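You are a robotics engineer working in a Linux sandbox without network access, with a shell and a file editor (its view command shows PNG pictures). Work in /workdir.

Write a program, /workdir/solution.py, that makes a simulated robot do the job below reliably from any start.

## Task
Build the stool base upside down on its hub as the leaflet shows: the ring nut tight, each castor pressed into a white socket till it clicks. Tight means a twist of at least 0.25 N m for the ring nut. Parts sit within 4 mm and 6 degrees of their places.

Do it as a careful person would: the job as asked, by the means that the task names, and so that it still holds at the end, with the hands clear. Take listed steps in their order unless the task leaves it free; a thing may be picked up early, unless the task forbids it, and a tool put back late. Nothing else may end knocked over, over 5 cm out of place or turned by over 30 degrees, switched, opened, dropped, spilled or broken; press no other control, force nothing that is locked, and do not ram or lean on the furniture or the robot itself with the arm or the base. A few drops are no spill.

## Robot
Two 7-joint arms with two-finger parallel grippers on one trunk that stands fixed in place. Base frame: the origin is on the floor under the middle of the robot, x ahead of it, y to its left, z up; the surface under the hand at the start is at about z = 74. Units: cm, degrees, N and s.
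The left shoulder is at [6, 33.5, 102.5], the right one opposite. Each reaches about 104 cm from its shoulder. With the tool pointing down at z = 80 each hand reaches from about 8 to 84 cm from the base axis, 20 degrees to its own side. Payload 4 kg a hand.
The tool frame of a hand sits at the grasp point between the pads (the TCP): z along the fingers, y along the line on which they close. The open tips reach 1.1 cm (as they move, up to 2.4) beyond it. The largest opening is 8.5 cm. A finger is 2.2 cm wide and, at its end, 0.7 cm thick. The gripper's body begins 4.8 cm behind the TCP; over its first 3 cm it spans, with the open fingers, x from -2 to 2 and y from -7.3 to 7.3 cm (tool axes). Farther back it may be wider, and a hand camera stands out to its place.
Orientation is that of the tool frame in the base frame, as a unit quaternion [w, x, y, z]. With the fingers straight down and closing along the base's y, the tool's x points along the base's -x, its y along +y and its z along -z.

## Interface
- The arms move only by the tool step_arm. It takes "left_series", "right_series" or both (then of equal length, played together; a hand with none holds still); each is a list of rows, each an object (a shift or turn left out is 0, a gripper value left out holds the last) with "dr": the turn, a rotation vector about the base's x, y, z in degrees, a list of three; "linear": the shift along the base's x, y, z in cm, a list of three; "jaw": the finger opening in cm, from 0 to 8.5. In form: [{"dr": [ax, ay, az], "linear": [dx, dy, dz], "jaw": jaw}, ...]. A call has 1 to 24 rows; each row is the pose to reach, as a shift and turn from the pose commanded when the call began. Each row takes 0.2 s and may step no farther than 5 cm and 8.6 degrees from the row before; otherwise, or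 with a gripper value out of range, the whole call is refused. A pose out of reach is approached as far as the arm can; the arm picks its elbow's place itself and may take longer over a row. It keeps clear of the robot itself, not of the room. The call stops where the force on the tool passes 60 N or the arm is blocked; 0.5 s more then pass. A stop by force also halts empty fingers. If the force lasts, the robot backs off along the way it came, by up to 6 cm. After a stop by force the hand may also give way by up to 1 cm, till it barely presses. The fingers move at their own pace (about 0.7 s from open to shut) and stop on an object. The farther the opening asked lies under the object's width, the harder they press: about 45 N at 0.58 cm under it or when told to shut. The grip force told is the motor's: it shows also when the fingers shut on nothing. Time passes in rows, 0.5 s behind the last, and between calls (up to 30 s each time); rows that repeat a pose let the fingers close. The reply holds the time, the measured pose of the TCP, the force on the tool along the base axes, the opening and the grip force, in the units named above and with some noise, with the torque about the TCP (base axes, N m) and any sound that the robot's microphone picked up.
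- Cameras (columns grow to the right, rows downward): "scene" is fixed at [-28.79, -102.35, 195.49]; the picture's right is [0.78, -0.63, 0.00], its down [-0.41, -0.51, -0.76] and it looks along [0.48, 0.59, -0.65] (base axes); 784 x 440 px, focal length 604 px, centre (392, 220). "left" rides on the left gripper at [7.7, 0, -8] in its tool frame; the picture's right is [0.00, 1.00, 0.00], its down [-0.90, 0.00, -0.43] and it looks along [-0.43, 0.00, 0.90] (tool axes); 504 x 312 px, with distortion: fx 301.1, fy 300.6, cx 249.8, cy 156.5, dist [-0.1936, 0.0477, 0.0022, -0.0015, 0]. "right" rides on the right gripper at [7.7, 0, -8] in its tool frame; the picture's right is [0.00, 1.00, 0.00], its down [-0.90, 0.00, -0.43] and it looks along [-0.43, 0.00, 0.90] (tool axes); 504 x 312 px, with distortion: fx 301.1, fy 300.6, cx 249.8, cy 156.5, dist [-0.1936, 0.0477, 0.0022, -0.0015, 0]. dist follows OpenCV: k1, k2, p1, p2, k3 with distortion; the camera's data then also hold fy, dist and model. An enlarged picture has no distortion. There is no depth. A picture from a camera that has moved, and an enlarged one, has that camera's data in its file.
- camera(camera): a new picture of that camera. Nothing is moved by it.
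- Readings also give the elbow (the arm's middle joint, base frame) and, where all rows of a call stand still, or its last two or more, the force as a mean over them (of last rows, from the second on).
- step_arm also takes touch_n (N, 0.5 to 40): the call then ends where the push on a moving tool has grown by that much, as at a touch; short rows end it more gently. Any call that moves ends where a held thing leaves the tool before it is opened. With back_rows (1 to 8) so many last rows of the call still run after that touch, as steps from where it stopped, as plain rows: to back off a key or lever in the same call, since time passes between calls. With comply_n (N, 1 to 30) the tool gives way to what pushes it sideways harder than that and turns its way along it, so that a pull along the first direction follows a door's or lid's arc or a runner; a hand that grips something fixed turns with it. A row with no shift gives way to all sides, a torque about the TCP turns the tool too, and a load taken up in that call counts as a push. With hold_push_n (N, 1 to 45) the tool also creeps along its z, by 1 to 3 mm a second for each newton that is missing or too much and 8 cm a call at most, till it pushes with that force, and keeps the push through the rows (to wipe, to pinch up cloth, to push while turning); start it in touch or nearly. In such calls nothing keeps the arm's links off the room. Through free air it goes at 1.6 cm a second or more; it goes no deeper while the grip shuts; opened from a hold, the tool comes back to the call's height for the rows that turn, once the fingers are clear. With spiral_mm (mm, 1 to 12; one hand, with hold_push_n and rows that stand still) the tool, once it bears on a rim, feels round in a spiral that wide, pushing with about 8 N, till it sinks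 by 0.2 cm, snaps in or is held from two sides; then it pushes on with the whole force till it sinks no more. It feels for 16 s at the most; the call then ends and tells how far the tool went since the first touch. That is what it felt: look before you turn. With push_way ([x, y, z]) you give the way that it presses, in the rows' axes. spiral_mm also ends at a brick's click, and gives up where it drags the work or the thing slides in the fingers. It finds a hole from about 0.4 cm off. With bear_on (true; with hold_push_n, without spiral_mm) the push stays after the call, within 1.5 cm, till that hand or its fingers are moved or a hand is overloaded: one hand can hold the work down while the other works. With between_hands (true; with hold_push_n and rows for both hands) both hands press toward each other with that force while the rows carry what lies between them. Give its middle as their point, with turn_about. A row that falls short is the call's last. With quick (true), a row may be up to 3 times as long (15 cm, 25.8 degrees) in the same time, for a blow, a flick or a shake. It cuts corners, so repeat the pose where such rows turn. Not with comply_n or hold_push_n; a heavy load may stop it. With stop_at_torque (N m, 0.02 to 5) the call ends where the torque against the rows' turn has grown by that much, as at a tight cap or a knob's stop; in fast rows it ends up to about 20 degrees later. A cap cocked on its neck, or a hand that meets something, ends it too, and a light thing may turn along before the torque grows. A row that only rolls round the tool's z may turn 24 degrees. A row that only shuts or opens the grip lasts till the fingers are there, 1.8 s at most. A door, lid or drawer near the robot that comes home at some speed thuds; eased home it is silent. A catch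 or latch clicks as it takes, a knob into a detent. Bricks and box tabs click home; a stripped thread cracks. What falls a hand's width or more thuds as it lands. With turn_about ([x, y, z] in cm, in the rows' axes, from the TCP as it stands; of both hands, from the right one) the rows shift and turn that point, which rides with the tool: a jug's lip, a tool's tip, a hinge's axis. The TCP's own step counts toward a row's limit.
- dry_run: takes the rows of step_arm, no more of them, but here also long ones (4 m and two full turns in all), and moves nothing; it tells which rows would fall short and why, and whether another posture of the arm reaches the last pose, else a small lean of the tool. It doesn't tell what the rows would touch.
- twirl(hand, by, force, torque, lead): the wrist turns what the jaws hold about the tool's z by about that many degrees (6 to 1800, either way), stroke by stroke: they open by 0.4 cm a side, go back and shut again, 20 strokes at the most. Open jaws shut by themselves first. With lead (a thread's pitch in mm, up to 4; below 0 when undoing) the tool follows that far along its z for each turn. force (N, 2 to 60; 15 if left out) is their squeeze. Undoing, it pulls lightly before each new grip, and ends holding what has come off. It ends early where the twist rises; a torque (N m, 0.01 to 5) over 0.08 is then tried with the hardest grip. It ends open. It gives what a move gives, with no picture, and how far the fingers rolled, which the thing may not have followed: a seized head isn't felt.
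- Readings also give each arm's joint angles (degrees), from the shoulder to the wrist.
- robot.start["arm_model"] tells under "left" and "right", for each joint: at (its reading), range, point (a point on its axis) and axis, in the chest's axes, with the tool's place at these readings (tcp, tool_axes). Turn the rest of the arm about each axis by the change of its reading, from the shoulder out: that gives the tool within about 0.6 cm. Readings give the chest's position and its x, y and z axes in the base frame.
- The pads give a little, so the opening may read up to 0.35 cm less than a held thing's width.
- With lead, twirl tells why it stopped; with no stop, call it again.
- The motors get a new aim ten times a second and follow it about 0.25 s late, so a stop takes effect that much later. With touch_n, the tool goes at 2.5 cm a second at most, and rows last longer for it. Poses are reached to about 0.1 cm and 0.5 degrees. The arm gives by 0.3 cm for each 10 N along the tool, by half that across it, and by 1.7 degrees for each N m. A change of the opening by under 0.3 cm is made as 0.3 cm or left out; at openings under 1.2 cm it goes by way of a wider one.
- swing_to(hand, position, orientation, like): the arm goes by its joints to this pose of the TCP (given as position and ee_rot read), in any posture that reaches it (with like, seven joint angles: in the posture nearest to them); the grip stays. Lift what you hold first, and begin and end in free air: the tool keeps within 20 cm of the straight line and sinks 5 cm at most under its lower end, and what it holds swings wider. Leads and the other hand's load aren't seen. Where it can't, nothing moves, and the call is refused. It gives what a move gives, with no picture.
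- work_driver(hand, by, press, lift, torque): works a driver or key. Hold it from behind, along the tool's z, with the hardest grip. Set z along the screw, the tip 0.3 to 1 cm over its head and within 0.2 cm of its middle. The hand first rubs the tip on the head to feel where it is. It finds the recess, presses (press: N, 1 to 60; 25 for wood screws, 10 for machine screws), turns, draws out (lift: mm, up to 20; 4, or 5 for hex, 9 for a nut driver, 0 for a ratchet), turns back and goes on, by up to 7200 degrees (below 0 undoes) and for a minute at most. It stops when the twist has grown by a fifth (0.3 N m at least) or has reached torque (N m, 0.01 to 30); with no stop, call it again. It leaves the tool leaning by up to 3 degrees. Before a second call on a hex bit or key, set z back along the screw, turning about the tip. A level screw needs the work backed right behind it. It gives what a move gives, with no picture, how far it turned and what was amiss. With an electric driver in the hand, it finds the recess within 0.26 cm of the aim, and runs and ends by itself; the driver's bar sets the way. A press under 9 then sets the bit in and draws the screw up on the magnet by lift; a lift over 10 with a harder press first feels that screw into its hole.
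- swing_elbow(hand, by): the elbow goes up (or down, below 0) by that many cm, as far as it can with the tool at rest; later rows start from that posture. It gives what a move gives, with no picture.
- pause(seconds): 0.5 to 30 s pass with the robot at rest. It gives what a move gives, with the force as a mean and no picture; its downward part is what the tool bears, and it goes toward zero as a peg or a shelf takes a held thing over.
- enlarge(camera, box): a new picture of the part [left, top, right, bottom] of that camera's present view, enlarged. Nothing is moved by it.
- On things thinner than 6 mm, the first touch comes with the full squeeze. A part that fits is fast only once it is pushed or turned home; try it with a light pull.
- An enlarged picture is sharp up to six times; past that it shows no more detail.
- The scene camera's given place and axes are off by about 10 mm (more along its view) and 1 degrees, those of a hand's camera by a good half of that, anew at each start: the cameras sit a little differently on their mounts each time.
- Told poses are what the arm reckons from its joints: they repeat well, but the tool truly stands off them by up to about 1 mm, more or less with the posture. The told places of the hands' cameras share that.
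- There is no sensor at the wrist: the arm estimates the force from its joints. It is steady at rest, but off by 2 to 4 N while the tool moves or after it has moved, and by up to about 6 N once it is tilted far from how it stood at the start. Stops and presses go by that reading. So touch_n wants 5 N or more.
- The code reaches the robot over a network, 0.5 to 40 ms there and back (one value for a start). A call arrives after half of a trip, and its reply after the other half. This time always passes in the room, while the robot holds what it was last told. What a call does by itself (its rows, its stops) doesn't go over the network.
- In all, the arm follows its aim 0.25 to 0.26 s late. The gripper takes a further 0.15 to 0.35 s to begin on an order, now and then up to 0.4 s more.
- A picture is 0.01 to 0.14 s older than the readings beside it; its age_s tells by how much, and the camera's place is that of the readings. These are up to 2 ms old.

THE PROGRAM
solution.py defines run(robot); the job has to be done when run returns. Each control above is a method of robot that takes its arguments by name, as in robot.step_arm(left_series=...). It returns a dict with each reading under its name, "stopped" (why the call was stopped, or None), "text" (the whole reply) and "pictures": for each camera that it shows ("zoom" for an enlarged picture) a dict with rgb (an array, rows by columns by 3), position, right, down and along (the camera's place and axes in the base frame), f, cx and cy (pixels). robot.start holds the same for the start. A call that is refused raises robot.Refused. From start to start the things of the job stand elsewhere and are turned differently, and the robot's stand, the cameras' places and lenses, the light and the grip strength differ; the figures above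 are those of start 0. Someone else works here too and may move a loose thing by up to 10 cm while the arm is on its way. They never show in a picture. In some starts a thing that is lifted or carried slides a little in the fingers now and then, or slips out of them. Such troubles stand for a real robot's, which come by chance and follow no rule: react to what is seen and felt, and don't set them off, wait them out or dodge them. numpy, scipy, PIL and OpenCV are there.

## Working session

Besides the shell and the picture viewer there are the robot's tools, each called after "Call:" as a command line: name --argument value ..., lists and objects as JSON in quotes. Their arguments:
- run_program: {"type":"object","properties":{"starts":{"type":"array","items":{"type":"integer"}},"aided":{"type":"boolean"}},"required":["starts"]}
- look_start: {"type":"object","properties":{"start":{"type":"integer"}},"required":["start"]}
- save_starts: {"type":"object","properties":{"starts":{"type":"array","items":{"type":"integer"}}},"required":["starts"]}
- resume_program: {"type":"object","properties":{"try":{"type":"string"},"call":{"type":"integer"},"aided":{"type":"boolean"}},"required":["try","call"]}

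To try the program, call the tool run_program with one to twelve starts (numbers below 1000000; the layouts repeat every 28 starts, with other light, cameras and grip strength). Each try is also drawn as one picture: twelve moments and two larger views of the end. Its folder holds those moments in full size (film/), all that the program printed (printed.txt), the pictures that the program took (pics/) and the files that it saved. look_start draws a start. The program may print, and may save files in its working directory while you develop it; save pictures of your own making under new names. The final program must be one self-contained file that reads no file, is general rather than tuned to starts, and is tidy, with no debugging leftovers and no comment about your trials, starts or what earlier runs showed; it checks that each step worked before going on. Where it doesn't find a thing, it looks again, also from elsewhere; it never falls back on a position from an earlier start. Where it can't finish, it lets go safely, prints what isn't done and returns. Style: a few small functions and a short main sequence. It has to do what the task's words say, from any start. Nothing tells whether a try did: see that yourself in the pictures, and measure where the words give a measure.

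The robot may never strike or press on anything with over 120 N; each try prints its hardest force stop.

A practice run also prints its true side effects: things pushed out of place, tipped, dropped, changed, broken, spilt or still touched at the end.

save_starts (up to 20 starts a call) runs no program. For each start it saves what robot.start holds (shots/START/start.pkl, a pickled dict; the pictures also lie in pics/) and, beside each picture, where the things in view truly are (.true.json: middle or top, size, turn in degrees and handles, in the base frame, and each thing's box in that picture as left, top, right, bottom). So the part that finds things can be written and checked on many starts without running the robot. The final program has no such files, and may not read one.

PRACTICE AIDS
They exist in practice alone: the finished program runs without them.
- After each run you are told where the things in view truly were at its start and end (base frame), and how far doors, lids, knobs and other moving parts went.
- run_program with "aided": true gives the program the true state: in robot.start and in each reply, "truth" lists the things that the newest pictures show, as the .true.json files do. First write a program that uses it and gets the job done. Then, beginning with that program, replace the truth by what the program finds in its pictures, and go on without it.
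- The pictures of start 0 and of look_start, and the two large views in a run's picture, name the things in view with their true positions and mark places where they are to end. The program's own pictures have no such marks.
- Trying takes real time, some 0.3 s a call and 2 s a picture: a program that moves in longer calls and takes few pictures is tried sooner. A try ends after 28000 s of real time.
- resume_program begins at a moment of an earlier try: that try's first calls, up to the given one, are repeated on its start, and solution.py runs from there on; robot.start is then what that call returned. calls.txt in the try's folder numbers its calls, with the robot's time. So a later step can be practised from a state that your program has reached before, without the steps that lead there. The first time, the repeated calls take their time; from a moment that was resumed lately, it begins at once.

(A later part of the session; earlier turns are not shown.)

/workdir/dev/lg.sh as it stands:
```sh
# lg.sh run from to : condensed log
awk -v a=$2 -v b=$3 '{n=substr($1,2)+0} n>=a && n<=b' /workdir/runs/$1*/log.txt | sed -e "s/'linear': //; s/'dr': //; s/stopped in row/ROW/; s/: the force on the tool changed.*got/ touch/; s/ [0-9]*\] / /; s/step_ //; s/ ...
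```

Call:
run_program --starts '[13,15,16,17,18,19,31,32,36]' --aided true

```text
start 13: the program ran to its end; ended at 1323 s after 969 calls; force stops 0; side effects: none; picture: runs/026_start13/film.png
truly, at the start (base frame, cm): stool leg middle [50.2, 34.8, 77.8], turned 90.0 degrees; white socket middle [68.9, -34.1, 76.1], turned 61.0 degrees; stool leg middle [56.3, 34.8, 77.8], turned 90.0 degrees; white socket middle [79.6, -20.8, 76.1], turned -1.0 degrees; stool leg middle [62.4, 34.8, 77.8], turned 90.0 degrees; white socket middle [80.4, -30.2, 76.1], turned 3.0 degrees; stool leg middle [68.5, 34.8, 77.8], turned 90.0 degrees; white socket middle [65.1, -48.6, 75.2], turned 125.0 degrees; stool leg middle [83.8, 37.0, 76.6], turned -2.0 degrees; white socket middle [49.7, -46.4, 75.2], turned 15.0 degrees; clamp plate middle [50.7, -19.9, 75.4], turned -134.0 degrees; stool castor middle [51.8, -40.5, 78.4], turned 0.0 degrees; stool castor middle [64.1, -8.7, 77.0], turned 46.0 degrees; stool castor middle [77.5, -47.3, 76.0], turned 10.0 degrees; stool castor middle [58.8, -33.2, 78.4], turned 0.0 degrees; stool castor middle [60.2, -46.5, 76.1], turned 131.0 degrees
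truly, at the end (base frame, cm): stool leg middle [57.8, -4.6, 78.4], turned -145.0 degrees; stool leg middle [58.1, 9.2, 78.4], turned 143.0 degrees; white socket middle [52.0, -8.7, 80.5], turned 156.0 degrees; stool leg middle [71.4, 13.2, 78.4], turned 71.0 degrees; white socket middle [86.4, 1.8, 80.5], turned 24.0 degrees; stool leg middle [79.2, 1.8, 78.4], turned 0.0 degrees; stool leg middle [70.9, -9.3, 78.4], turned -72.0 degrees; clamp plate middle [67.5, 2.0, 79.4], turned 59.0 degrees; stool castor middle [71.9, -15.9, 83.1], turned 168.0 degrees; stool castor middle [85.2, 1.8, 83.1], turned 177.0 degrees; stool castor middle [51.5, -7.7, 83.1], turned 113.0 degrees; stool castor middle [74.6, 20.8, 83.1], turned 43.0 degrees; stool castor middle [52.0, 12.4, 83.1], turned -111.0 degrees; ring nut middle [67.5, 2.0, 80.9], turned 119.0 degrees
[101 211s 306] survey [67.5   2.03 79.01] r[ 0.   0.  -0.1] [1, 1, 5, 5, 5] drift [ 0.1  -0.08  0.14] [-0.04  0.05 -0.01]
[965 1312s] The stool base is built.
[969 1323s 2147] end [1, 1, 5, 5, 5] aside cc presses 5

start 15: the program ran to its end; ended at 1703 s after 1250 calls; force stops 0; side effects: none; picture: runs/026_start15/film.png
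truly, at the start (base frame, cm): stool leg middle [46.6, 23.7, 76.5], turned 118.0 degrees; white socket middle [67.0, -38.3, 76.1], turned -118.0 degrees; stool leg middle [56.3, 24.8, 77.8], turned 90.0 degrees; white socket middle [65.4, -44.6, 76.1], turned -155.0 degrees; stool leg middle [62.4, 24.8, 77.8], turned 90.0 degrees; white socket middle [77.8, -43.0, 76.1], turned -30.0 degrees; stool leg middle [68.5, 24.8, 77.8], turned 90.0 degrees; white socket middle [56.1, -23.0, 76.1], turned -137.0 degrees; stool leg middle [84.7, 14.2, 76.8], turned 58.0 degrees; white socket middle [52.6, -57.2, 75.2], turned -84.0 degrees; clamp plate middle [54.5, -32.8, 75.4], turned -90.0 degrees; stool castor middle [78.5, -54.8, 76.2], turned -96.0 degrees; stool castor middle [55.3, -46.9, 77.0], turned 81.0 degrees; stool castor middle [58.7, -55.2, 76.0], turned -165.0 degrees; stool castor middle [58.8, -43.2, 78.4], turned 0.0 degrees; stool castor middle [45.2, -22.5, 76.1], turned -129.0 degrees
truly, at the end (base frame, cm): stool leg middle [71.2, -19.1, 78.4], turned -73.0 degrees; white socket middle [73.6, 10.0, 80.5], turned 175.0 degrees; stool leg middle [79.4, -7.9, 78.4], turned 0.0 degrees; white socket middle [73.4, -26.0, 80.5], turned -44.0 degrees; stool leg middle [58.0, -14.9, 78.4], turned -145.0 degrees; white socket middle [52.1, -19.1, 80.5], turned 106.0 degrees; stool leg middle [58.0, -1.0, 78.4], turned 143.0 degrees; white socket middle [86.6, -7.9, 80.5], turned 114.0 degrees; stool leg middle [71.2, 3.2, 78.4], turned 71.0 degrees; clamp plate middle [67.6, -7.9, 79.4], turned -92.0 degrees; stool castor middle [73.3, 11.2, 83.1], turned 102.0 degrees; stool castor middle [52.7, 2.1, 83.1], turned -68.0 degrees; stool castor middle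 [50.9, -19.1, 83.1], turned -176.0 degrees; stool castor middle [87.6, -7.3, 83.1], turned 28.0 degrees; stool castor middle [72.7, -25.0, 83.1], turned 123.0 degrees; ring nut middle [67.5, -8.0, 80.9], turned -126.0 degrees
[100 182s 289] survey [67.57 -7.99 78.99] r[ 0.   0.  -0.2] [1, 1, 5, 5, 5] drift [ 0.05 -0.03 -0.01] [-0.1   0.19  0.08]
[338 432s] fit_leg: the leg can't be made out in the fingers
[452 565s] lay_plate: the plate wasn't caught
[1086 1463s 2280] look_for castor [ 57.54 -55.54  75.9 ]
[1242 1690s] The stool base is built.
[1246 1703s 2580] end [1, 1, 5, 5, 5] aside cccccc presses 6

start 16: the program ran to its end; ended at 1390 s after 1079 calls; force stops 0; side effects: none; picture: runs/026_start16/film.png
truly, at the start (base frame, cm): stool leg middle [50.2, 44.8, 77.8], turned 90.0 degrees; white socket middle [77.8, -18.2, 76.1], turned 159.0 degrees; stool leg middle [56.3, 44.8, 77.8], turned 90.0 degrees; white socket middle [74.8, -24.3, 76.1], turned -78.0 degrees; stool leg middle [62.4, 44.8, 77.8], turned 90.0 degrees; white socket middle [68.6, -24.5, 76.1], turned -150.0 degrees; stool leg middle [68.5, 44.8, 77.8], turned 90.0 degrees; white socket middle [71.1, -30.9, 76.1], turned -126.0 degrees; stool leg middle [81.8, 45.7, 77.8], turned 127.0 degrees; white socket middle [64.9, -5.6, 76.1], turned -108.0 degrees; clamp plate middle [51.1, -11.9, 75.4], turned 143.0 degrees; stool castor middle [58.8, -41.9, 77.3], turned -104.0 degrees; stool castor middle [51.2, -37.5, 76.0], turned -146.0 degrees; stool castor middle [58.6, -27.3, 76.9], turned -15.0 degrees; stool castor middle [65.2, -14.2, 76.9], turned -62.0 degrees; stool castor middle [70.3, -36.6, 76.0], turned -160.0 degrees
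truly, at the end (base frame, cm): stool leg middle [71.2, 23.2, 78.4], turned 71.0 degrees; white socket middle [73.6, 30.0, 80.5], turned -115.0 degrees; stool leg middle [58.0, 5.2, 78.4], turned -145.0 degrees; white socket middle [52.3, 23.3, 80.5], turned -62.0 degrees; stool leg middle [58.1, 18.9, 78.4], turned 143.0 degrees; white socket middle [73.3, -6.1, 80.5], turned -99.0 degrees; stool leg middle [71.1, 0.8, 78.4], turned -73.0 degrees; white socket middle [52.1, 1.2, 80.5], turned 112.0 degrees; stool leg middle [79.3, 11.9, 78.4], turned -1.0 degrees; white socket middle [86.5, 11.8, 80.5], turned -36.0 degrees; clamp plate middle [67.6, 12.0, 79.4], turned -58.0 degrees; stool castor middle [53.0, 1.9, 83.1], turned 37.0 degrees; stool castor middle [72.7, 29.2, 83.1], turned -135.0 degrees; stool castor middle [53.4, 23.6, 83.1], turned 19.0 degrees; stool castor middle [72.3, -6.8, 83.1], turned -146.0 degrees; stool castor middle [85.7, 10.9, 83.1], turned -133.0 degrees
[101 198s 342] survey [67.4  12.09 79.03] r[0.  0.  0.6] [1, 1, 5, 5, 5] drift [-0.06  0.01  0.04] [ 0.14  0.04 -0.03]
[293 396s 657] lower leg l 3.10 [0.1 0.  0.7]
[360 452s] fit_leg: the leg can't be made out in the fingers
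[1008 1289s] fit_castor: the castor has slipped out
[1032 1328s 2213] look_for castor [59.01 -9.57 81.55]
[1071 1378s] The stool base is built.
[1074 1390s 2296] end [1, 1, 5, 5, 5] aside None presses 5

start 17: the program ran to its end; ended at 1498 s after 1108 calls; force stops 0; side effects: none; picture: runs/026_start17/film.png
truly, at the start (base frame, cm): stool leg middle [46.9, 35.8, 76.5], turned -106.0 degrees; white socket middle [84.2, -11.4, 76.1], turned -41.0 degrees; stool leg middle [56.3, 44.8, 77.8], turned 90.0 degrees; white socket middle [79.9, -24.7, 76.1], turned 85.0 degrees; stool leg middle [62.4, 44.8, 77.8], turned 90.0 degrees; white socket middle [69.8, -22.7, 76.1], turned -121.0 degrees; stool leg middle [68.5, 44.8, 77.8], turned 90.0 degrees; white socket middle [80.9, -31.0, 76.1], turned 59.0 degrees; stool leg middle [83.7, 27.0, 76.8], turned -99.0 degrees; white socket middle [66.1, -27.8, 76.1], turned -131.0 degrees; clamp plate middle [54.5, -12.8, 75.4], turned -90.0 degrees; stool castor middle [50.5, -37.8, 76.0], turned 87.0 degrees; stool castor middle [50.1, -27.5, 76.9], turned -18.0 degrees; stool castor middle [64.1, -2.7, 76.9], turned -56.0 degrees; stool castor middle [60.1, -26.3, 77.0], turned 78.0 degrees; stool castor middle [58.6, -43.7, 77.2], turned -109.0 degrees
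truly, at the end (base frame, cm): stool leg middle [70.9, 0.9, 78.4], turned -73.0 degrees; white socket middle [86.5, 11.7, 80.5], turned -12.0 degrees; stool leg middle [58.1, 19.2, 78.4], turned 143.0 degrees; white socket middle [51.9, 1.2, 80.5], turned -151.0 degrees; stool leg middle [57.8, 5.3, 78.4], turned -145.0 degrees; white socket middle [73.1, -6.0, 80.5], turned -69.0 degrees; stool leg middle [71.3, 23.2, 78.4], turned 71.0 degrees; white socket middle [73.6, 30.0, 80.5], turned 143.0 degrees; stool leg middle [79.3, 11.8, 78.4], turned -1.0 degrees; white socket middle [52.4, 23.6, 80.5], turned -69.0 degrees; clamp plate middle [67.5, 12.0, 79.4], turned 3.0 degrees; stool castor middle [85.5, 11.0, 83.1], turned -150.0 degrees; stool castor middle [72.9, -7.2, 83.1], turned -101.0 degrees; stool castor middle [51.1, 23.6, 83.1], turned 175.0 degrees; stool castor middle [74.7, 30.3, 83.1], turned 15.0 degrees; stool castor middle [52.6, 0.2, 83.1], turned -54.0 degrees
[99 198s 333] survey [67.51 12.16 79.01] r[0.  0.  0.1] [1, 1, 5, 5, 5] drift [0.02 0.05 0.02] [0.02 0.02 0.01]
[349 443s 710] lower leg l 2.41 [ 0.2 -1.7  1.3]
[753 994s] fit_socket: the socket wasn't caught
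[1101 1486s] The stool base is built.
[1104 1498s 2372] end [1, 1, 5, 5, 5] aside cccc presses 6

start 18: the program ran to its end; ended at 3607 s after 1806 calls; force stops 0; side effects: none; picture: runs/026_start18/film.png
truly, at the start (base frame, cm): stool leg middle [46.7, 34.7, 76.6], turned 117.0 degrees; white socket middle [83.4, -23.8, 76.1], turned -81.0 degrees; stool leg middle [56.3, 44.8, 77.8], turned 90.0 degrees; white socket middle [76.1, -12.3, 76.1], turned -140.0 degrees; stool leg middle [62.4, 44.8, 77.8], turned 90.0 degrees; white socket middle [77.0, -23.6, 76.1], turned 14.0 degrees; stool leg middle [68.5, 44.8, 77.8], turned 90.0 degrees; white socket middle [60.5, -1.8, 76.1], turned -17.0 degrees; stool leg middle [81.4, 21.8, 76.8], turned -132.0 degrees; white socket middle [74.6, -36.1, 75.2], turned -21.0 degrees; clamp plate middle [50.7, -11.6, 75.4], turned -156.0 degrees; stool castor middle [53.0, -24.5, 77.8], turned 77.0 degrees; stool castor middle [65.6, -3.9, 76.9], turned -175.0 degrees; stool castor middle [49.6, -36.1, 76.0], turned -146.0 degrees; stool castor middle [61.2, -22.5, 76.9], turned -87.0 degrees; stool castor middle [62.5, -39.7, 76.0], turned 55.0 degrees
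truly, at the end (base frame, cm): stool leg middle [58.0, 5.0, 78.4], turned -144.0 degrees; white socket middle [83.4, -23.8, 76.1], turned -81.0 degrees; stool leg middle [71.2, 23.2, 78.4], turned 72.0 degrees; white socket middle [76.1, -12.3, 76.1], turned -140.0 degrees; stool leg middle [58.1, 18.9, 78.4], turned 144.0 degrees; white socket middle [77.0, -23.6, 76.1], turned 14.0 degrees; stool leg middle [65.5, 40.0, 76.4], turned 85.0 degrees; white socket middle [60.5, -1.8, 76.1], turned -17.0 degrees; stool leg middle [71.2, 0.8, 78.4], turned -72.0 degrees; white socket middle [74.6, -36.1, 75.2], turned -21.0 degrees; clamp plate middle [50.7, -11.6, 75.4], turned -156.0 degrees; stool castor middle [53.0, -24.5, 77.8], turned 77.0 degrees; stool castor middle [65.6, -3.9, 76.9], turned -175.0 degrees; stool castor middle [49.6, -36.1, 76.0], turned -146.0 degrees; stool castor middle [61.2, -22.5, 76.9], turned -87.0 degrees; stool castor middle [62.5, -39.7, 76.0], turned 55.0 degrees
[100 190s 279] survey [67.61 12.13 78.95] r[ 0.   0.  -0.1] [1, 1, 5, 5, 5] drift [-0.02 -0.1   0.01] [-0.02  0.13 -0.02]
[230 335s 506] look_for leg [68.45 44.97 77.78]
[339 438s] fit_leg: no leg could be picked up
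[478 731s 1038] look_for leg [67.61 12.13 78.95]
[478 731s] fit_leg: no leg could be picked up
[594 969s 1303] look_for leg [67.61 12.13 78.95]
[594 969s] fit_leg: no leg could be picked up
[710 1213s 1571] look_for leg [67.61 12.13 78.95]
[710 1213s] fit_leg: no leg could be picked up
[826 1458s 1848] look_for leg [67.61 12.13 78.95]
[826 1458s] fit_leg: no leg could be picked up
[961 1752s 2180] look_for leg [67.61 12.13 78.95]
[961 1752s] fit_leg: no leg could be picked up
[1175 2205s] fit_leg: a leg is missing
[1389 2665s] fit_leg: a leg is missing
[1603 3136s] fit_leg: a leg is missing
[1806 3607s] run:1721 run:1624 persist:1608 fit_leg:1550 _dfetch:1698 fetch:1419 g:1682 look_for:1219 look_round:1205 look:1060 _dcall:1648 KeyboardInterrupt('cap')
[1806 3607s 3950] end [0, 0, 4, 0, 0] aside  presses None

start 19: the program ran to its end; ended at 1251 s after 960 calls; force stops 0; side effects: none; picture: runs/026_start19/film.png
truly, at the start (base frame, cm): stool leg middle [50.2, 44.8, 77.8], turned 90.0 degrees; white socket middle [81.3, -11.9, 76.1], turned 53.0 degrees; stool leg middle [56.3, 44.8, 77.8], turned 90.0 degrees; white socket middle [69.3, -21.7, 76.1], turned -130.0 degrees; stool leg middle [62.4, 44.8, 77.8], turned 90.0 degrees; white socket middle [63.8, -23.5, 76.1], turned 137.0 degrees; stool leg middle [68.5, 44.8, 77.8], turned 90.0 degrees; white socket middle [72.4, -38.0, 75.2], turned -154.0 degrees; stool leg middle [82.1, 35.9, 76.8], turned 118.0 degrees; white socket middle [81.5, -36.9, 75.2], turned -90.0 degrees; clamp plate middle [51.8, -13.7, 75.4], turned -102.0 degrees; stool castor middle [58.2, -0.6, 76.9], turned 17.0 degrees; stool castor middle [45.8, -31.8, 76.4], turned -149.0 degrees; stool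 castor middle [55.5, -39.3, 76.0], turned 29.0 degrees; stool castor middle [58.8, -23.2, 78.4], turned 0.0 degrees; stool castor middle [70.4, -28.7, 76.9], turned -117.0 degrees
truly, at the end (base frame, cm): stool leg middle [71.4, 23.2, 78.4], turned 71.0 degrees; stool leg middle [57.8, 5.3, 78.4], turned -145.0 degrees; white socket middle [73.7, 30.0, 80.5], turned -29.0 degrees; stool leg middle [71.0, 0.8, 78.4], turned -72.0 degrees; white socket middle [51.9, 1.2, 80.5], turned 1.0 degrees; stool leg middle [58.1, 19.2, 78.4], turned 143.0 degrees; white socket middle [73.3, -6.0, 80.5], turned -167.0 degrees; stool leg middle [79.3, 11.9, 78.4], turned -1.0 degrees; white socket middle [52.3, 23.6, 80.5], turned -1.0 degrees; clamp plate middle [67.5, 12.1, 79.4], turned 152.0 degrees; stool castor middle [85.3, 11.5, 83.1], turned -165.0 degrees; stool castor middle [52.6, 0.2, 83.1], turned -53.0 degrees; stool castor middle [52.2, 22.3, 83.1], turned -97.0 degrees; stool castor middle [74.6, 30.8, 83.1], turned 43.0 degrees; stool castor middle [72.1, -5.8, 83.1], turned 167.0 degrees; ring nut middle [67.5, 12.0, 80.9], turned 171.0 degrees
[101 198s 331] survey [67.45 12.01 79.  ] r[ 0.   0.  -0.1] [1, 1, 5, 5, 5] drift [-0.02 -0.07 -0.06] [ 0.04  0.06 -0.06]
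[955 1237s] The stool base is built.
[958 1251s 2112] end [1, 1, 5, 5, 5] aside c presses 5

start 31: the program ran to its end; ended at 1595 s after 1153 calls; force stops 0; side effects: none; picture: runs/026_start31/film.png
truly, at the start (base frame, cm): stool leg middle [50.2, 34.8, 77.8], turned 90.0 degrees; white socket middle [67.7, -22.4, 76.1], turned -1.0 degrees; stool leg middle [56.3, 34.8, 77.8], turned 90.0 degrees; white socket middle [73.2, -22.2, 76.1], turned 102.0 degrees; stool leg middle [62.4, 34.8, 77.8], turned 90.0 degrees; white socket middle [68.7, -27.1, 76.1], turned -97.0 degrees; stool leg middle [81.0, 14.3, 76.8], turned -135.0 degrees; white socket middle [79.5, -41.6, 76.1], turned -6.0 degrees; stool leg middle [73.8, 35.4, 77.8], turned 76.0 degrees; white socket middle [63.6, -15.9, 76.1], turned -63.0 degrees; clamp plate middle [54.5, -22.8, 75.4], turned -90.0 degrees; stool castor middle [61.4, -9.5, 76.9], turned -12.0 degrees; stool castor middle [56.3, -32.0, 77.8], turned -63.0 degrees; stool castor middle [67.2, -46.5, 76.0], turned -171.0 degrees; stool castor middle [81.2, -33.2, 76.9], turned 58.0 degrees; stool castor middle [64.8, -35.5, 76.9], turned -29.0 degrees
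truly, at the end (base frame, cm): stool leg middle [58.1, 9.1, 78.4], turned 143.0 degrees; white socket middle [73.8, 20.0, 80.5], turned 141.0 degrees; stool leg middle [57.9, -4.8, 78.4], turned -145.0 degrees; white socket middle [52.0, -8.9, 80.5], turned -64.0 degrees; stool leg middle [71.4, 13.2, 78.4], turned 71.0 degrees; white socket middle [73.2, -16.0, 80.5], turned -129.0 degrees; stool leg middle [79.4, 1.9, 78.4], turned 0.0 degrees; white socket middle [52.4, 13.5, 80.5], turned 81.0 degrees; stool leg middle [71.0, -9.1, 78.4], turned -73.0 degrees; white socket middle [86.6, 1.9, 80.5], turned -22.0 degrees; clamp plate middle [67.6, 2.0, 79.4], turned -136.0 degrees; stool castor middle [73.4, 18.8, 83.1], turned -107.0 degrees; stool castor middle [87.7, 2.2, 83.1], turned 15.0 degrees; stool castor middle [72.9, -17.2, 83.1], turned -102.0 degrees; stool castor middle [52.2, 12.3, 83.1], turned -96.0 degrees; stool castor middle [52.7, -9.9, 83.1], turned -54.0 degrees
[102 219s 346] survey [67.45  2.06 78.98] r[0.  0.  0.2] [1, 1, 5, 5, 5] drift [-0.01  0.04  0.1 ] [0.05 0.1  0.08]
[130 258s 398] look_for castor [62.68 -9.78 76.8 ]
[391 556s] fit_leg: the left hand  in row 5 (left hand): the held thing left the tool; 
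[416 607s 920] look_for leg [82.39 16.46 85.19]
[977 1344s] fit_castor: the right hand  in row 5 (right hand): the held thing left the tool; 
[1000 1382s 2197] look_for castor [ 65.61 -35.78  85.95]
[1144 1590s] The stool base is built.
[1147 1595s 2479] end [1, 1, 5, 5, 5] aside cccc presses 6

start 32: the program ran to its end; ended at 1451 s after 1065 calls; force stops 0; side effects: none; picture: runs/026_start32/film.png
truly, at the start (base frame, cm): stool leg middle [47.7, 30.6, 77.4], turned 66.0 degrees; white socket middle [78.2, -33.4, 76.1], turned -119.0 degrees; stool leg middle [56.3, 29.8, 77.8], turned 90.0 degrees; white socket middle [76.5, -25.5, 76.1], turned 34.0 degrees; stool leg middle [63.6, 24.1, 76.8], turned -103.0 degrees; white socket middle [84.2, -27.4, 76.1], turned -139.0 degrees; stool leg middle [84.7, 21.2, 76.8], turned 72.0 degrees; white socket middle [77.8, -44.5, 76.1], turned -10.0 degrees; stool leg middle [74.6, 29.8, 77.8], turned 90.0 degrees; white socket middle [83.0, -46.1, 76.1], turned -156.0 degrees; clamp plate middle [54.5, -27.8, 75.4], turned -90.0 degrees; stool castor middle [51.8, -52.4, 77.2], turned -170.0 degrees; stool castor middle [46.4, -51.5, 76.0], turned 48.0 degrees; stool castor middle [66.3, -51.0, 76.1], turned -122.0 degrees; stool castor middle [58.8, -38.2, 78.4], turned 0.0 degrees; stool castor middle [45.9, -37.8, 76.0], turned -111.0 degrees
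truly, at the end (base frame, cm): stool leg middle [57.9, -9.7, 78.4], turned -145.0 degrees; white socket middle [86.5, -3.3, 80.5], turned -95.0 degrees; stool leg middle [58.1, 4.2, 78.4], turned 143.0 degrees; white socket middle [52.0, -13.8, 80.5], turned 165.0 degrees; stool leg middle [79.3, -3.2, 78.4], turned -1.0 degrees; white socket middle [73.7, 15.0, 80.5], turned -110.0 degrees; stool leg middle [71.0, -14.3, 78.4], turned -73.0 degrees; white socket middle [73.2, -21.2, 80.5], turned 15.0 degrees; stool leg middle [71.3, 8.1, 78.4], turned 71.0 degrees; white socket middle [52.3, 8.5, 80.5], turned -53.0 degrees; clamp plate middle [67.5, -3.0, 79.4], turned -41.0 degrees; stool castor middle [53.1, 7.6, 83.1], turned -51.0 degrees; stool castor middle [72.3, -22.0, 83.1], turned -132.0 degrees; stool castor middle [73.1, 13.9, 83.1], turned -118.0 degrees; stool castor middle [87.6, -2.9, 83.1], turned 18.0 degrees; stool castor middle [51.9, -15.0, 83.1], turned -98.0 degrees
[103 219s 326] survey [67.55 -3.09 78.93] r[ 0.   0.  -0.1] [1, 1, 5, 5, 5] drift [ 0.06 -0.01 -0.04] [-0.03  0.16  0.08]
[772 1015s] fit_castor: the right hand  in row 4 (right hand): the held thing left the tool; 
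[796 1060s 1705] look_for castor [ 65.1  -52.85  81.47]
[1058 1446s] The stool base is built.
[1061 1451s 2279] end [1, 1, 5, 5, 5] aside cccc presses 5

start 36: the program ran to its end; ended at 1454 s after 1057 calls; force stops 0; side effects: none; picture: runs/026_start36/film.png
truly, at the start (base frame, cm): stool leg middle [50.2, 44.8, 77.8], turned 90.0 degrees; white socket middle [77.3, -16.5, 76.1], turned -93.0 degrees; stool leg middle [56.3, 44.8, 77.8], turned 90.0 degrees; white socket middle [82.6, -18.9, 76.1], turned -139.0 degrees; stool leg middle [62.4, 44.8, 77.8], turned 90.0 degrees; white socket middle [71.5, -18.1, 76.1], turned 161.0 degrees; stool leg middle [68.5, 44.8, 77.8], turned 90.0 degrees; white socket middle [77.6, -38.4, 75.2], turned 120.0 degrees; stool leg middle [76.3, 46.2, 77.9], turned 115.0 degrees; white socket middle [67.6, -38.0, 75.2], turned -120.0 degrees; clamp plate middle [54.5, -12.8, 75.4], turned -90.0 degrees; stool castor middle [64.9, -6.9, 76.9], turned -71.0 degrees; stool castor middle [45.1, -22.3, 76.1], turned 164.0 degrees; stool castor middle [56.9, -34.9, 76.0], turned -35.0 degrees; stool castor middle [75.3, -11.6, 76.9], turned 74.0 degrees; stool castor middle [66.9, -28.0, 76.9], turned -3.0 degrees
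truly, at the end (base frame, cm): stool leg middle [71.4, 23.2, 78.4], turned 71.0 degrees; white socket middle [86.5, 11.7, 80.5], turned -48.0 degrees; stool leg middle [57.9, 5.4, 78.4], turned -145.0 degrees; white socket middle [52.0, 1.2, 80.5], turned -24.0 degrees; stool leg middle [70.9, 0.8, 78.4], turned -72.0 degrees; white socket middle [73.8, 30.0, 80.5], turned 142.0 degrees; stool leg middle [58.1, 19.2, 78.4], turned 143.0 degrees; stool leg middle [79.3, 11.8, 78.4], turned -1.0 degrees; clamp plate middle [67.5, 12.1, 79.4], turned 139.0 degrees; stool castor middle [72.8, 29.2, 83.1], turned -138.0 degrees; stool castor middle [72.9, -7.2, 83.1], turned -100.0 degrees; stool castor middle [51.1, 2.0, 83.1], turned 140.0 degrees; stool castor middle [85.9, 12.7, 83.1], turned 119.0 degrees; stool castor middle [52.8, 22.4, 83.1], turned -66.0 degrees; ring nut middle [67.5, 12.1, 80.9], turned 29.0 degrees
[101 192s 285] survey [67.61 12.02 79.03] r[0. 0. 0.] [1, 1, 5, 5, 5] drift [ 0.05 -0.13  0.05] [-0.02  0.16 -0.07]
[1047 1442s] The stool base is built.
[1050 1454s 2350] end [1, 1, 5, 5, 5] aside cccc presses 6
```

```bash
cd /workdir/dev; bash lg.sh 026_start18 190 345 210 | grep -v "aligned\|register\|spot plate\|spot ring\|spot castor\|spot socket" | head -75; for f in s l p n c; do echo $f; wc -l < /tmp/r_$f.txt; grep -v "OK" /tmp/r_$f.txt | cut -c1-70| head -24; done
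```

```text
[190 282s l 4 {[0.0, 0.0, 6.5], [0.0, 0.0, 0.0]} -> [61.92 16.16 85.24] g 4.28 F [-1.1 -0.8 -0.5] q 
[191 283s l 1 {'jaw': 8.5} -> [61.96 16.16 85.25] g 8.51 F [-0.9 -1.1 -0.4] q 
[201 286s track inspect leg [196, 201] sup 0.87 moved [ 0.13 -0.12 -0.05] [-0.5 -0. -0.2]
[201 286s FETCH leg
[202 290s l 3 {[0.0, 0.0, 7.75], [0.0, 0.0, 0.0]} -> [61.97 16.16 92.98] g 8.51 F [ 0.1 0.5 -0.9] q 
[203 295s l swing 0 -> [68.46 42.48 92.97] g 8.51 F [-0.7 -1.7 -0.2] q [-10 51 -3 48 2 82 98] 
[204 296s l 3 {[0.01, 0.01, -7.66], [0.3, 0.11, 0.06]} -> [68.51 42.46 85.38] g 8.51 F [-0.1 -0.4 0. ] q 
[211 298s track inspect leg [209] sup 0.10 moved [-0.02 -0.17 -0.03] [ 0.2 -0. 2.6]
[212 300s l 3 {[0.0, 0.0, 7.66], [0.0, 0.0, 0.0]} -> [68.41 42.51 92.99] g 8.51 F [0.4 1. 0.1] q 
[213 312s l swing 0 -> [ 59.16 50.34 100.39] g 8.51 F [ 0.1 -0.5 -0.1] q [ -19 34 2 68 -5 76 -128] 
[219 327s l swing 0 -> [ 63.06 35.66 100.42] g 8.51 F [-0.3 -0.1 0.1] q [ -2 36 -2 64 5 78 119] 
[225 334s l swing 0 -> [ 67.36 44.96 102.53] g 8.51 F [-0.6 -0.8 -0.2] q [-14 30 0 73 -6 57 16] 
[230 335s spot leg 7s [(array([46.71, 34.91, 76.54]), 18), (array([81.45, 21.9 , 76.58]), 11), (array([65.54, 40.16, 76.33]), 89)]
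[231 342s l swing 0 -> [47.61 32.61 93.04] g 8.51 F [ 1.4 -0.1 0.5] q [ 3 16 -3 112 11 43 47] 
[232 343s l 3 {[0.03, 0.06, -8.36], [-0.06, 0.06, -0.05]} -> [47.66 32.73 84.63] g 8.51 F [-0.1 0. 1.2] q 
[242 346s track inspect leg [237] sup 0.90 moved [-0.05 -0. -0.01] [-0.5 0.8 -0.2]
[243 348s l 1 {'jaw': 4.2} -> [47.65 32.73 84.65] g 4.25 F [ 0. -0.1 0.7] q 
[244 349s l 1 {[-0.05, -0.05, -2.97], [-0.5, 0.69, -0.28]} -> [47.67 32.64 81.7 ] g 4.25 F [-0.4 -0.5 1.2] q 
[245 351s l 8 {[-0.07, 0.04, -3.52], [-0.12, 0.03, 0.23]} {'touch_n': 12} -> [47.5 32.69 78.18] g 4.25 F [-0.4 0.2 0.3] q 
[246 353s l 1 {'jaw': 0.0} -> [47.56 32.7 78.18] g 2.88 F [-1.6 -0.8 0.4] q 
[247 354s l 3 {[0.04, -0.02, 2.0], [0.22, 0.13, -0.15]} -> [47.59 32.74 80.2 ] g 2.88 F [-0.6 0.6 -1.4] q 
[248 356s l 5 {[0.01, -0.06, 4.48], [-0.09, 0.04, -0.18]} -> [47.59 32.64 84.61] g 2.88 F [-0.2 -0.8 -2.3] q 
[249 357s l 3 {[0.0, 0.0, 8.39], [0.0, 0.0, 0.0]} -> [47.56 32.63 93.1 ] g 2.88 F [-0.1 -2.1 -1.1] q 
[250 363s l swing 0 -> [60.3 6.8 92.96] g 2.88 F [ 0.3 0.9 -0.1] q [ 19 52 0 47 -12 89 -54] 
[251 364s l 2 {[-0.03, 0.01, -6.68], [-0.11, 0.22, -0.02]} -> [60.31 6.83 86.3 ] g 2.88 F [0.2 0.4 0. ] q 
[261 366s track in_fingers leg [256, 261] sup 0.88 moved [-0. 0.02 0.09] [-0.3 0.2 -0.5]
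[262 369s l 1 {[-0.03, -0.03, -2.6], [0.46, -0.36, 0.32]} -> [60.17 6.78 83.64] g 2.88 F [ 0.6 1. -0.3] q 
[269 371s track in_fingers leg [267, 269] sup 0.91 moved [ 0.01 -0.02 -0.04] [-0.1 -0.1 -0.1]
[269 371s lined up leg [-2.46 -1.79 0. ] r[ -0. -0. -144.]
[270 377s l 19 {[0.05, 0.04, -4.52], [0.31, 0.25, 0.41]} {'touch_n': 10} -> [60.27 6.79 79.37] g 2.88 F [-1.2 -0.3 5. ] q 
[270 377s lower leg l -0.08 [-1.2 -0.3 5. ]
[271 378s l 1 {'jaw': 4.18} -> [60.26 6.79 79.15] g 4.16 F [0.4 0.3 0.9] q 
[272 379s l 4 {[0.0, 0.0, 6.5], [0.0, 0.0, 0.0]} -> [60.27 6.81 85.75] g 4.16 F [ 0.4 0.7 -0.2] q 
[273 381s l 1 {'jaw': 8.5} -> [60.23 6.77 85.66] g 8.48 F [-0.5 -0.2 0.7] q 
[283 383s track inspect leg [278, 283] sup 0.84 moved [ 0.07 -0. -0.06] [-0.2 -0.2 0.2]
[283 383s FETCH leg
[284 387s l 3 {[0.0, 0.0, 7.34], [0.0, 0.0, 0.0]} -> [60.19 6.87 93.06] g 8.48 F [ 1.8 0.5 -0.5] q 
[285 397s l swing 0 -> [83.67 25.7 93.02] g 8.48 F [-0.2 -0.6 -0.5] q [ 4 60 -3 33 1 68 129] 
[286 398s l 3 {[0.68, -0.07, -8.06], [0.2, -0.01, -0.09]} -> [84.27 25.66 84.87] g 8.48 F [ 0.1 -0.6 -0.3] q 
[296 400s track inspect leg [291] sup 0.87 moved [-0.03 0.23 0.09] [ 0.7 -0.5 0.2]
[297 403s l 1 {'jaw': 5.1} -> [84.28 25.63 84.93] g 5.08 F [ 0.4 -0.8 0.4] q 
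[298 404s l 1 {[0.0, 0.21, -2.81], [0.57, -0.43, 0.18]} -> [84.48 25.78 82.46] g 5.08 F [0.7 0. 0.4] q 
[299 404s l 1 {[-0.2, 0.06, -0.34], [-0.01, 0.09, 0.12]} -> [84.09 25.87 81.81] g 5.08 F [-0.4 -1.4 0.8] q 
[300 405s l 1 {[0.19, -0.03, 0.31], [-0.04, -0.18, 0.17]} -> [84.35 25.82 82.06] g 5.08 F [-0.7 -0.6 0.3] q 
[301 407s l 7 {[-0.07, 0.02, -3.44], [-0.1, -0.13, -0.36]} {'touch_n': 12} -> [84.31 25.86 78.64] g 5.08 F [-0.3 -0.3 1.5] q 
[302 409s l 1 {'jaw': 0.0} -> [84.31 25.92 78.96] g 3.01 F [0. 0.3 3.6] q 
[303 410s l 3 {[-0.03, -0.08, 1.66], [-0.06, 0.19, 0.11]} -> [84.21 25.8 80.39] g 3.01 F [-0.9 -1.5 -2.5] q 
[304 412s l 5 {[0.07, 0.04, 4.73], [-0.02, -0.19, 0.07]} -> [84.25 25.84 85.06] g 3.01 F [-0.3 -2.1 -1.4] q 
[305 413s l 3 {[-0.41, 0.03, 7.94], [0.0, 0.0, 0.0]} -> [83.87 25.85 92.89] g 3.01 F [-0.6 -2.2 -2.7] q 
[306 417s l swing 0 -> [67.69 6.5 92.98] g 3.01 F [ 1.1 -0.2 -0.1] q [23 58 -1 33 1 89 49] 
[307 419s l 3 {[2.02, -0.88, -6.67], [-0.04, -0.25, 0.13]} -> [69.7 5.61 86.35] g 3.01 F [-1.4 -0.4 -1.2] q 
[317 421s track in_fingers leg [312, 317] sup 0.83 moved [-0.02 -0.06 -0.03] [-2.2 0.8 -0.7]
[318 424s l 1 {[-0.04, 0.01, -2.33], [2.1, -0.46, 0.34]} -> [69.71 5.61 84.04] g 3.01 F [-1.2 -0.3 -1.5] q 
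[325 426s track in_fingers leg [323, 325] sup 0.94 moved [ 0.03 -0.03 0.02] [0.1 0.3 0.1]
[325 426s lined up leg [ 0.94 -2.89 0. ] r[ 0. 0. -72.]
[326 432s l 19 {[-0.06, 0.03, -4.59], [-0.11, -0.5, 0.18]} {'touch_n': 10} -> [69.65 5.63 79.62] g 3.01 F [ 0.3 -0.7 5.1] q 
[326 432s lower leg l -0.05 [ 0.3 -0.7 5.1]
[327 433s l 1 {'jaw': 4.31} -> [69.64 5.67 79.39] g 4.32 F [-0.2 0.2 -0.1] q 
[328 434s l 4 {[0.0, 0.0, 6.5], [0.0, 0.0, 0.0]} -> [69.67 5.62 85.92] g 4.32 F [-0.2 0. 0. ] q 
[329 436s l 1 {'jaw': 8.5} -> [69.66 5.62 85.88] g 8.51 F [ 0. -0.9 0.1] q 
[339 438s track inspect leg [334, 339] sup 0.86 moved [-0.02 0.05 -0.06] [ 0. 0.3 -0.2]
[339 438s FETCH leg
[339 438s aside leg False [65.54 40.16 76.33]
[339 438s TROUBLE fit_leg: no leg could be picked up
[341 445s l 14 {[0.0, 0.0, 6.5], [0.0, 0.0, 0.0]} {'touch_n': 20} -> [69.65 5.64 92.38] g 8.51 F [-1.2 0.7 -0.3] q 
[342 446s l 1 {[-1.77, 0.8, 0.62], [0.0, 0.0, 0.0]} -> [67.93 6.42 93.01] g 8.51 F [-0.7 -0.1 -0.5] q 
[343 453s l swing 0 -> [ 55.73 46.21 108.3 ] g 8.51 F [ 0. -1.6 1.4] q [-32 31 0 66 -30 91 -74] 
[344 466s r swing 0 -> [ 60.39 0.28 100.39] g 8.51 F [-1.7 -2.5 -1.4] q [ 16 53 -52 44 40 91 161] 
s
100
socket 1 [-10. -12.]  ->135 ->125 ->125 ->125 4s
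socket 1 [20. 20.]  ->135 ->125 ->125 ->125 3s
socket 1 [-17.  47.]  ->135 ->125 ->125 ->125 3s
socket 1 [ 5. 26.]  ->135 ->125 ->125 ->79 7s
socket 2 [15. -3.]  STUCK 1s
socket 1 [ 14. -28.]  ->135 ->125 ->125 ->125 5s
socket 2 [ 17. -12.]  STUCK 0s
socket 3 [  6. -31.]  STUCK 1s
socket 1 [-19.  10.]  ->134 ->124 ->124 ->124 4s
socket 2 [  6. -11.]  STUCK 1s
socket 1 [-18.  -3.]  ->135 ->125 ->125 ->125 4s
socket 3 [11. -1.]  STUCK 0s
socket 3 [ 15. -16.]  STUCK 4s
socket 1 [ 19. -36.]  ->135 ->125 ->125 ->79 43s
socket 2 [ 20. -41.]  STUCK 0s
socket 1 [-23. -49.]  ->135 ->125 ->125 ->125 13s
socket 1 [-3. 38.]  ->122 ->125 ->125 ->125 4s
socket 1 [-8. 36.]  ->135 ->125 ->125 ->125 5s
socket 3 [ 20. -20.]  STUCK 0s
socket 1 [ 3. 29.]  ->134 ->124 ->124 ->124 3s
socket 1 [14. 23.]  ->135 ->125 ->125 ->125 5s
socket 1 [-6. 15.]  ->135 ->125 ->125 ->125 3s
socket 1 [  1. -12.]  ->135 ->125 ->125 ->125 3s
socket 1 [-6.  8.]  ->135 ->125 ->125 ->125 5s
l
60
leg 1 [  1. -22.]  STUCK 0s
leg 1 [-12.  23.]  STUCK 0s
leg 2 [  1. -28.]  STUCK 0s
leg 2 [-15.  29.]  STUCK 0s
leg 3 [ -2. -28.]  STUCK 0s
leg 3 [ 9. 32.]  STUCK 0s
leg 3 [ 5. 29.]  STUCK 0s
leg 3 [ 14. -40.]  STUCK 0s
leg 3 [  6. -11.]  STUCK 0s
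leg 3 [ 13. -21.]  STUCK 0s
leg 1 [-12.  24.]  STUCK 0s
leg 2 [12. 24.]  STUCK 0s
leg 3 [ 12. -26.]  STUCK 0s
leg 1 [ 15. -45.]  STUCK 0s
leg 3 [-11.  23.]  STUCK 0s
leg 1 [13. 10.]  STUCK 0s
leg 2 [-6. 27.]  STUCK 0s
leg 1 [10.  7.]  STUCK 0s
leg 3 [-12. -50.]  STUCK 0s
leg 3 [-17.  45.]  STUCK 0s
leg 3 [-17.  19.]  STUCK 0s
leg 3 [-23. -45.]  STUCK 0s
leg 1 [-17. -16.]  STUCK 0s
leg 2 [ 17. -24.]  STUCK 0s
p
20
plate 0 [-11.  -6.]  STUCK 1s
plate 1 [-12.  33.]  STUCK 0s
plate 1 [ 11. -42.]  STUCK 0s
plate 1 [ 12. -37.]  STUCK 0s
plate 1 [ -2. -28.]  STUCK 0s
plate 1 [ 9. 32.]  STUCK 0s
plate 1 [ 11. -35.]  STUCK 0s
plate 1 [ 13. -21.]  STUCK 0s
n
30
ring nut 2 [  1. -55.]  STUCK 0s
ring nut 2 [-18. -14.]  STUCK 0s
ring nut 1 [ 11. -28.]  STUCK 0s
ring nut 1 [ 5. 26.]  STUCK 0s
ring nut 2 [-22.  -1.]  STUCK 0s
ring nut 1 [ 11. -42.]  STUCK 0s
ring nut 1 [ 12. -37.]  STUCK 0s
ring nut 2 [ -2. -28.]  STUCK 0s
ring nut 1 [ 9. 32.]  STUCK 0s
ring nut 1 [  3. -55.]  STUCK 0s
ring nut 2 [ 11. -35.]  STUCK 0s
ring nut 2 [-4. 36.]  STUCK 0s
ring nut 2 [-8.  1.]  STUCK 0s
ring nut 2 [-13. -30.]  STUCK 0s
ring nut 1 [ -7. -13.]  STUCK 0s
ring nut 2 [ 3. 33.]  STUCK 0s
ring nut 2 [-11. -24.]  STUCK 0s
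c
80
castor 1 [ 21. -58.]  STUCK 0s
```

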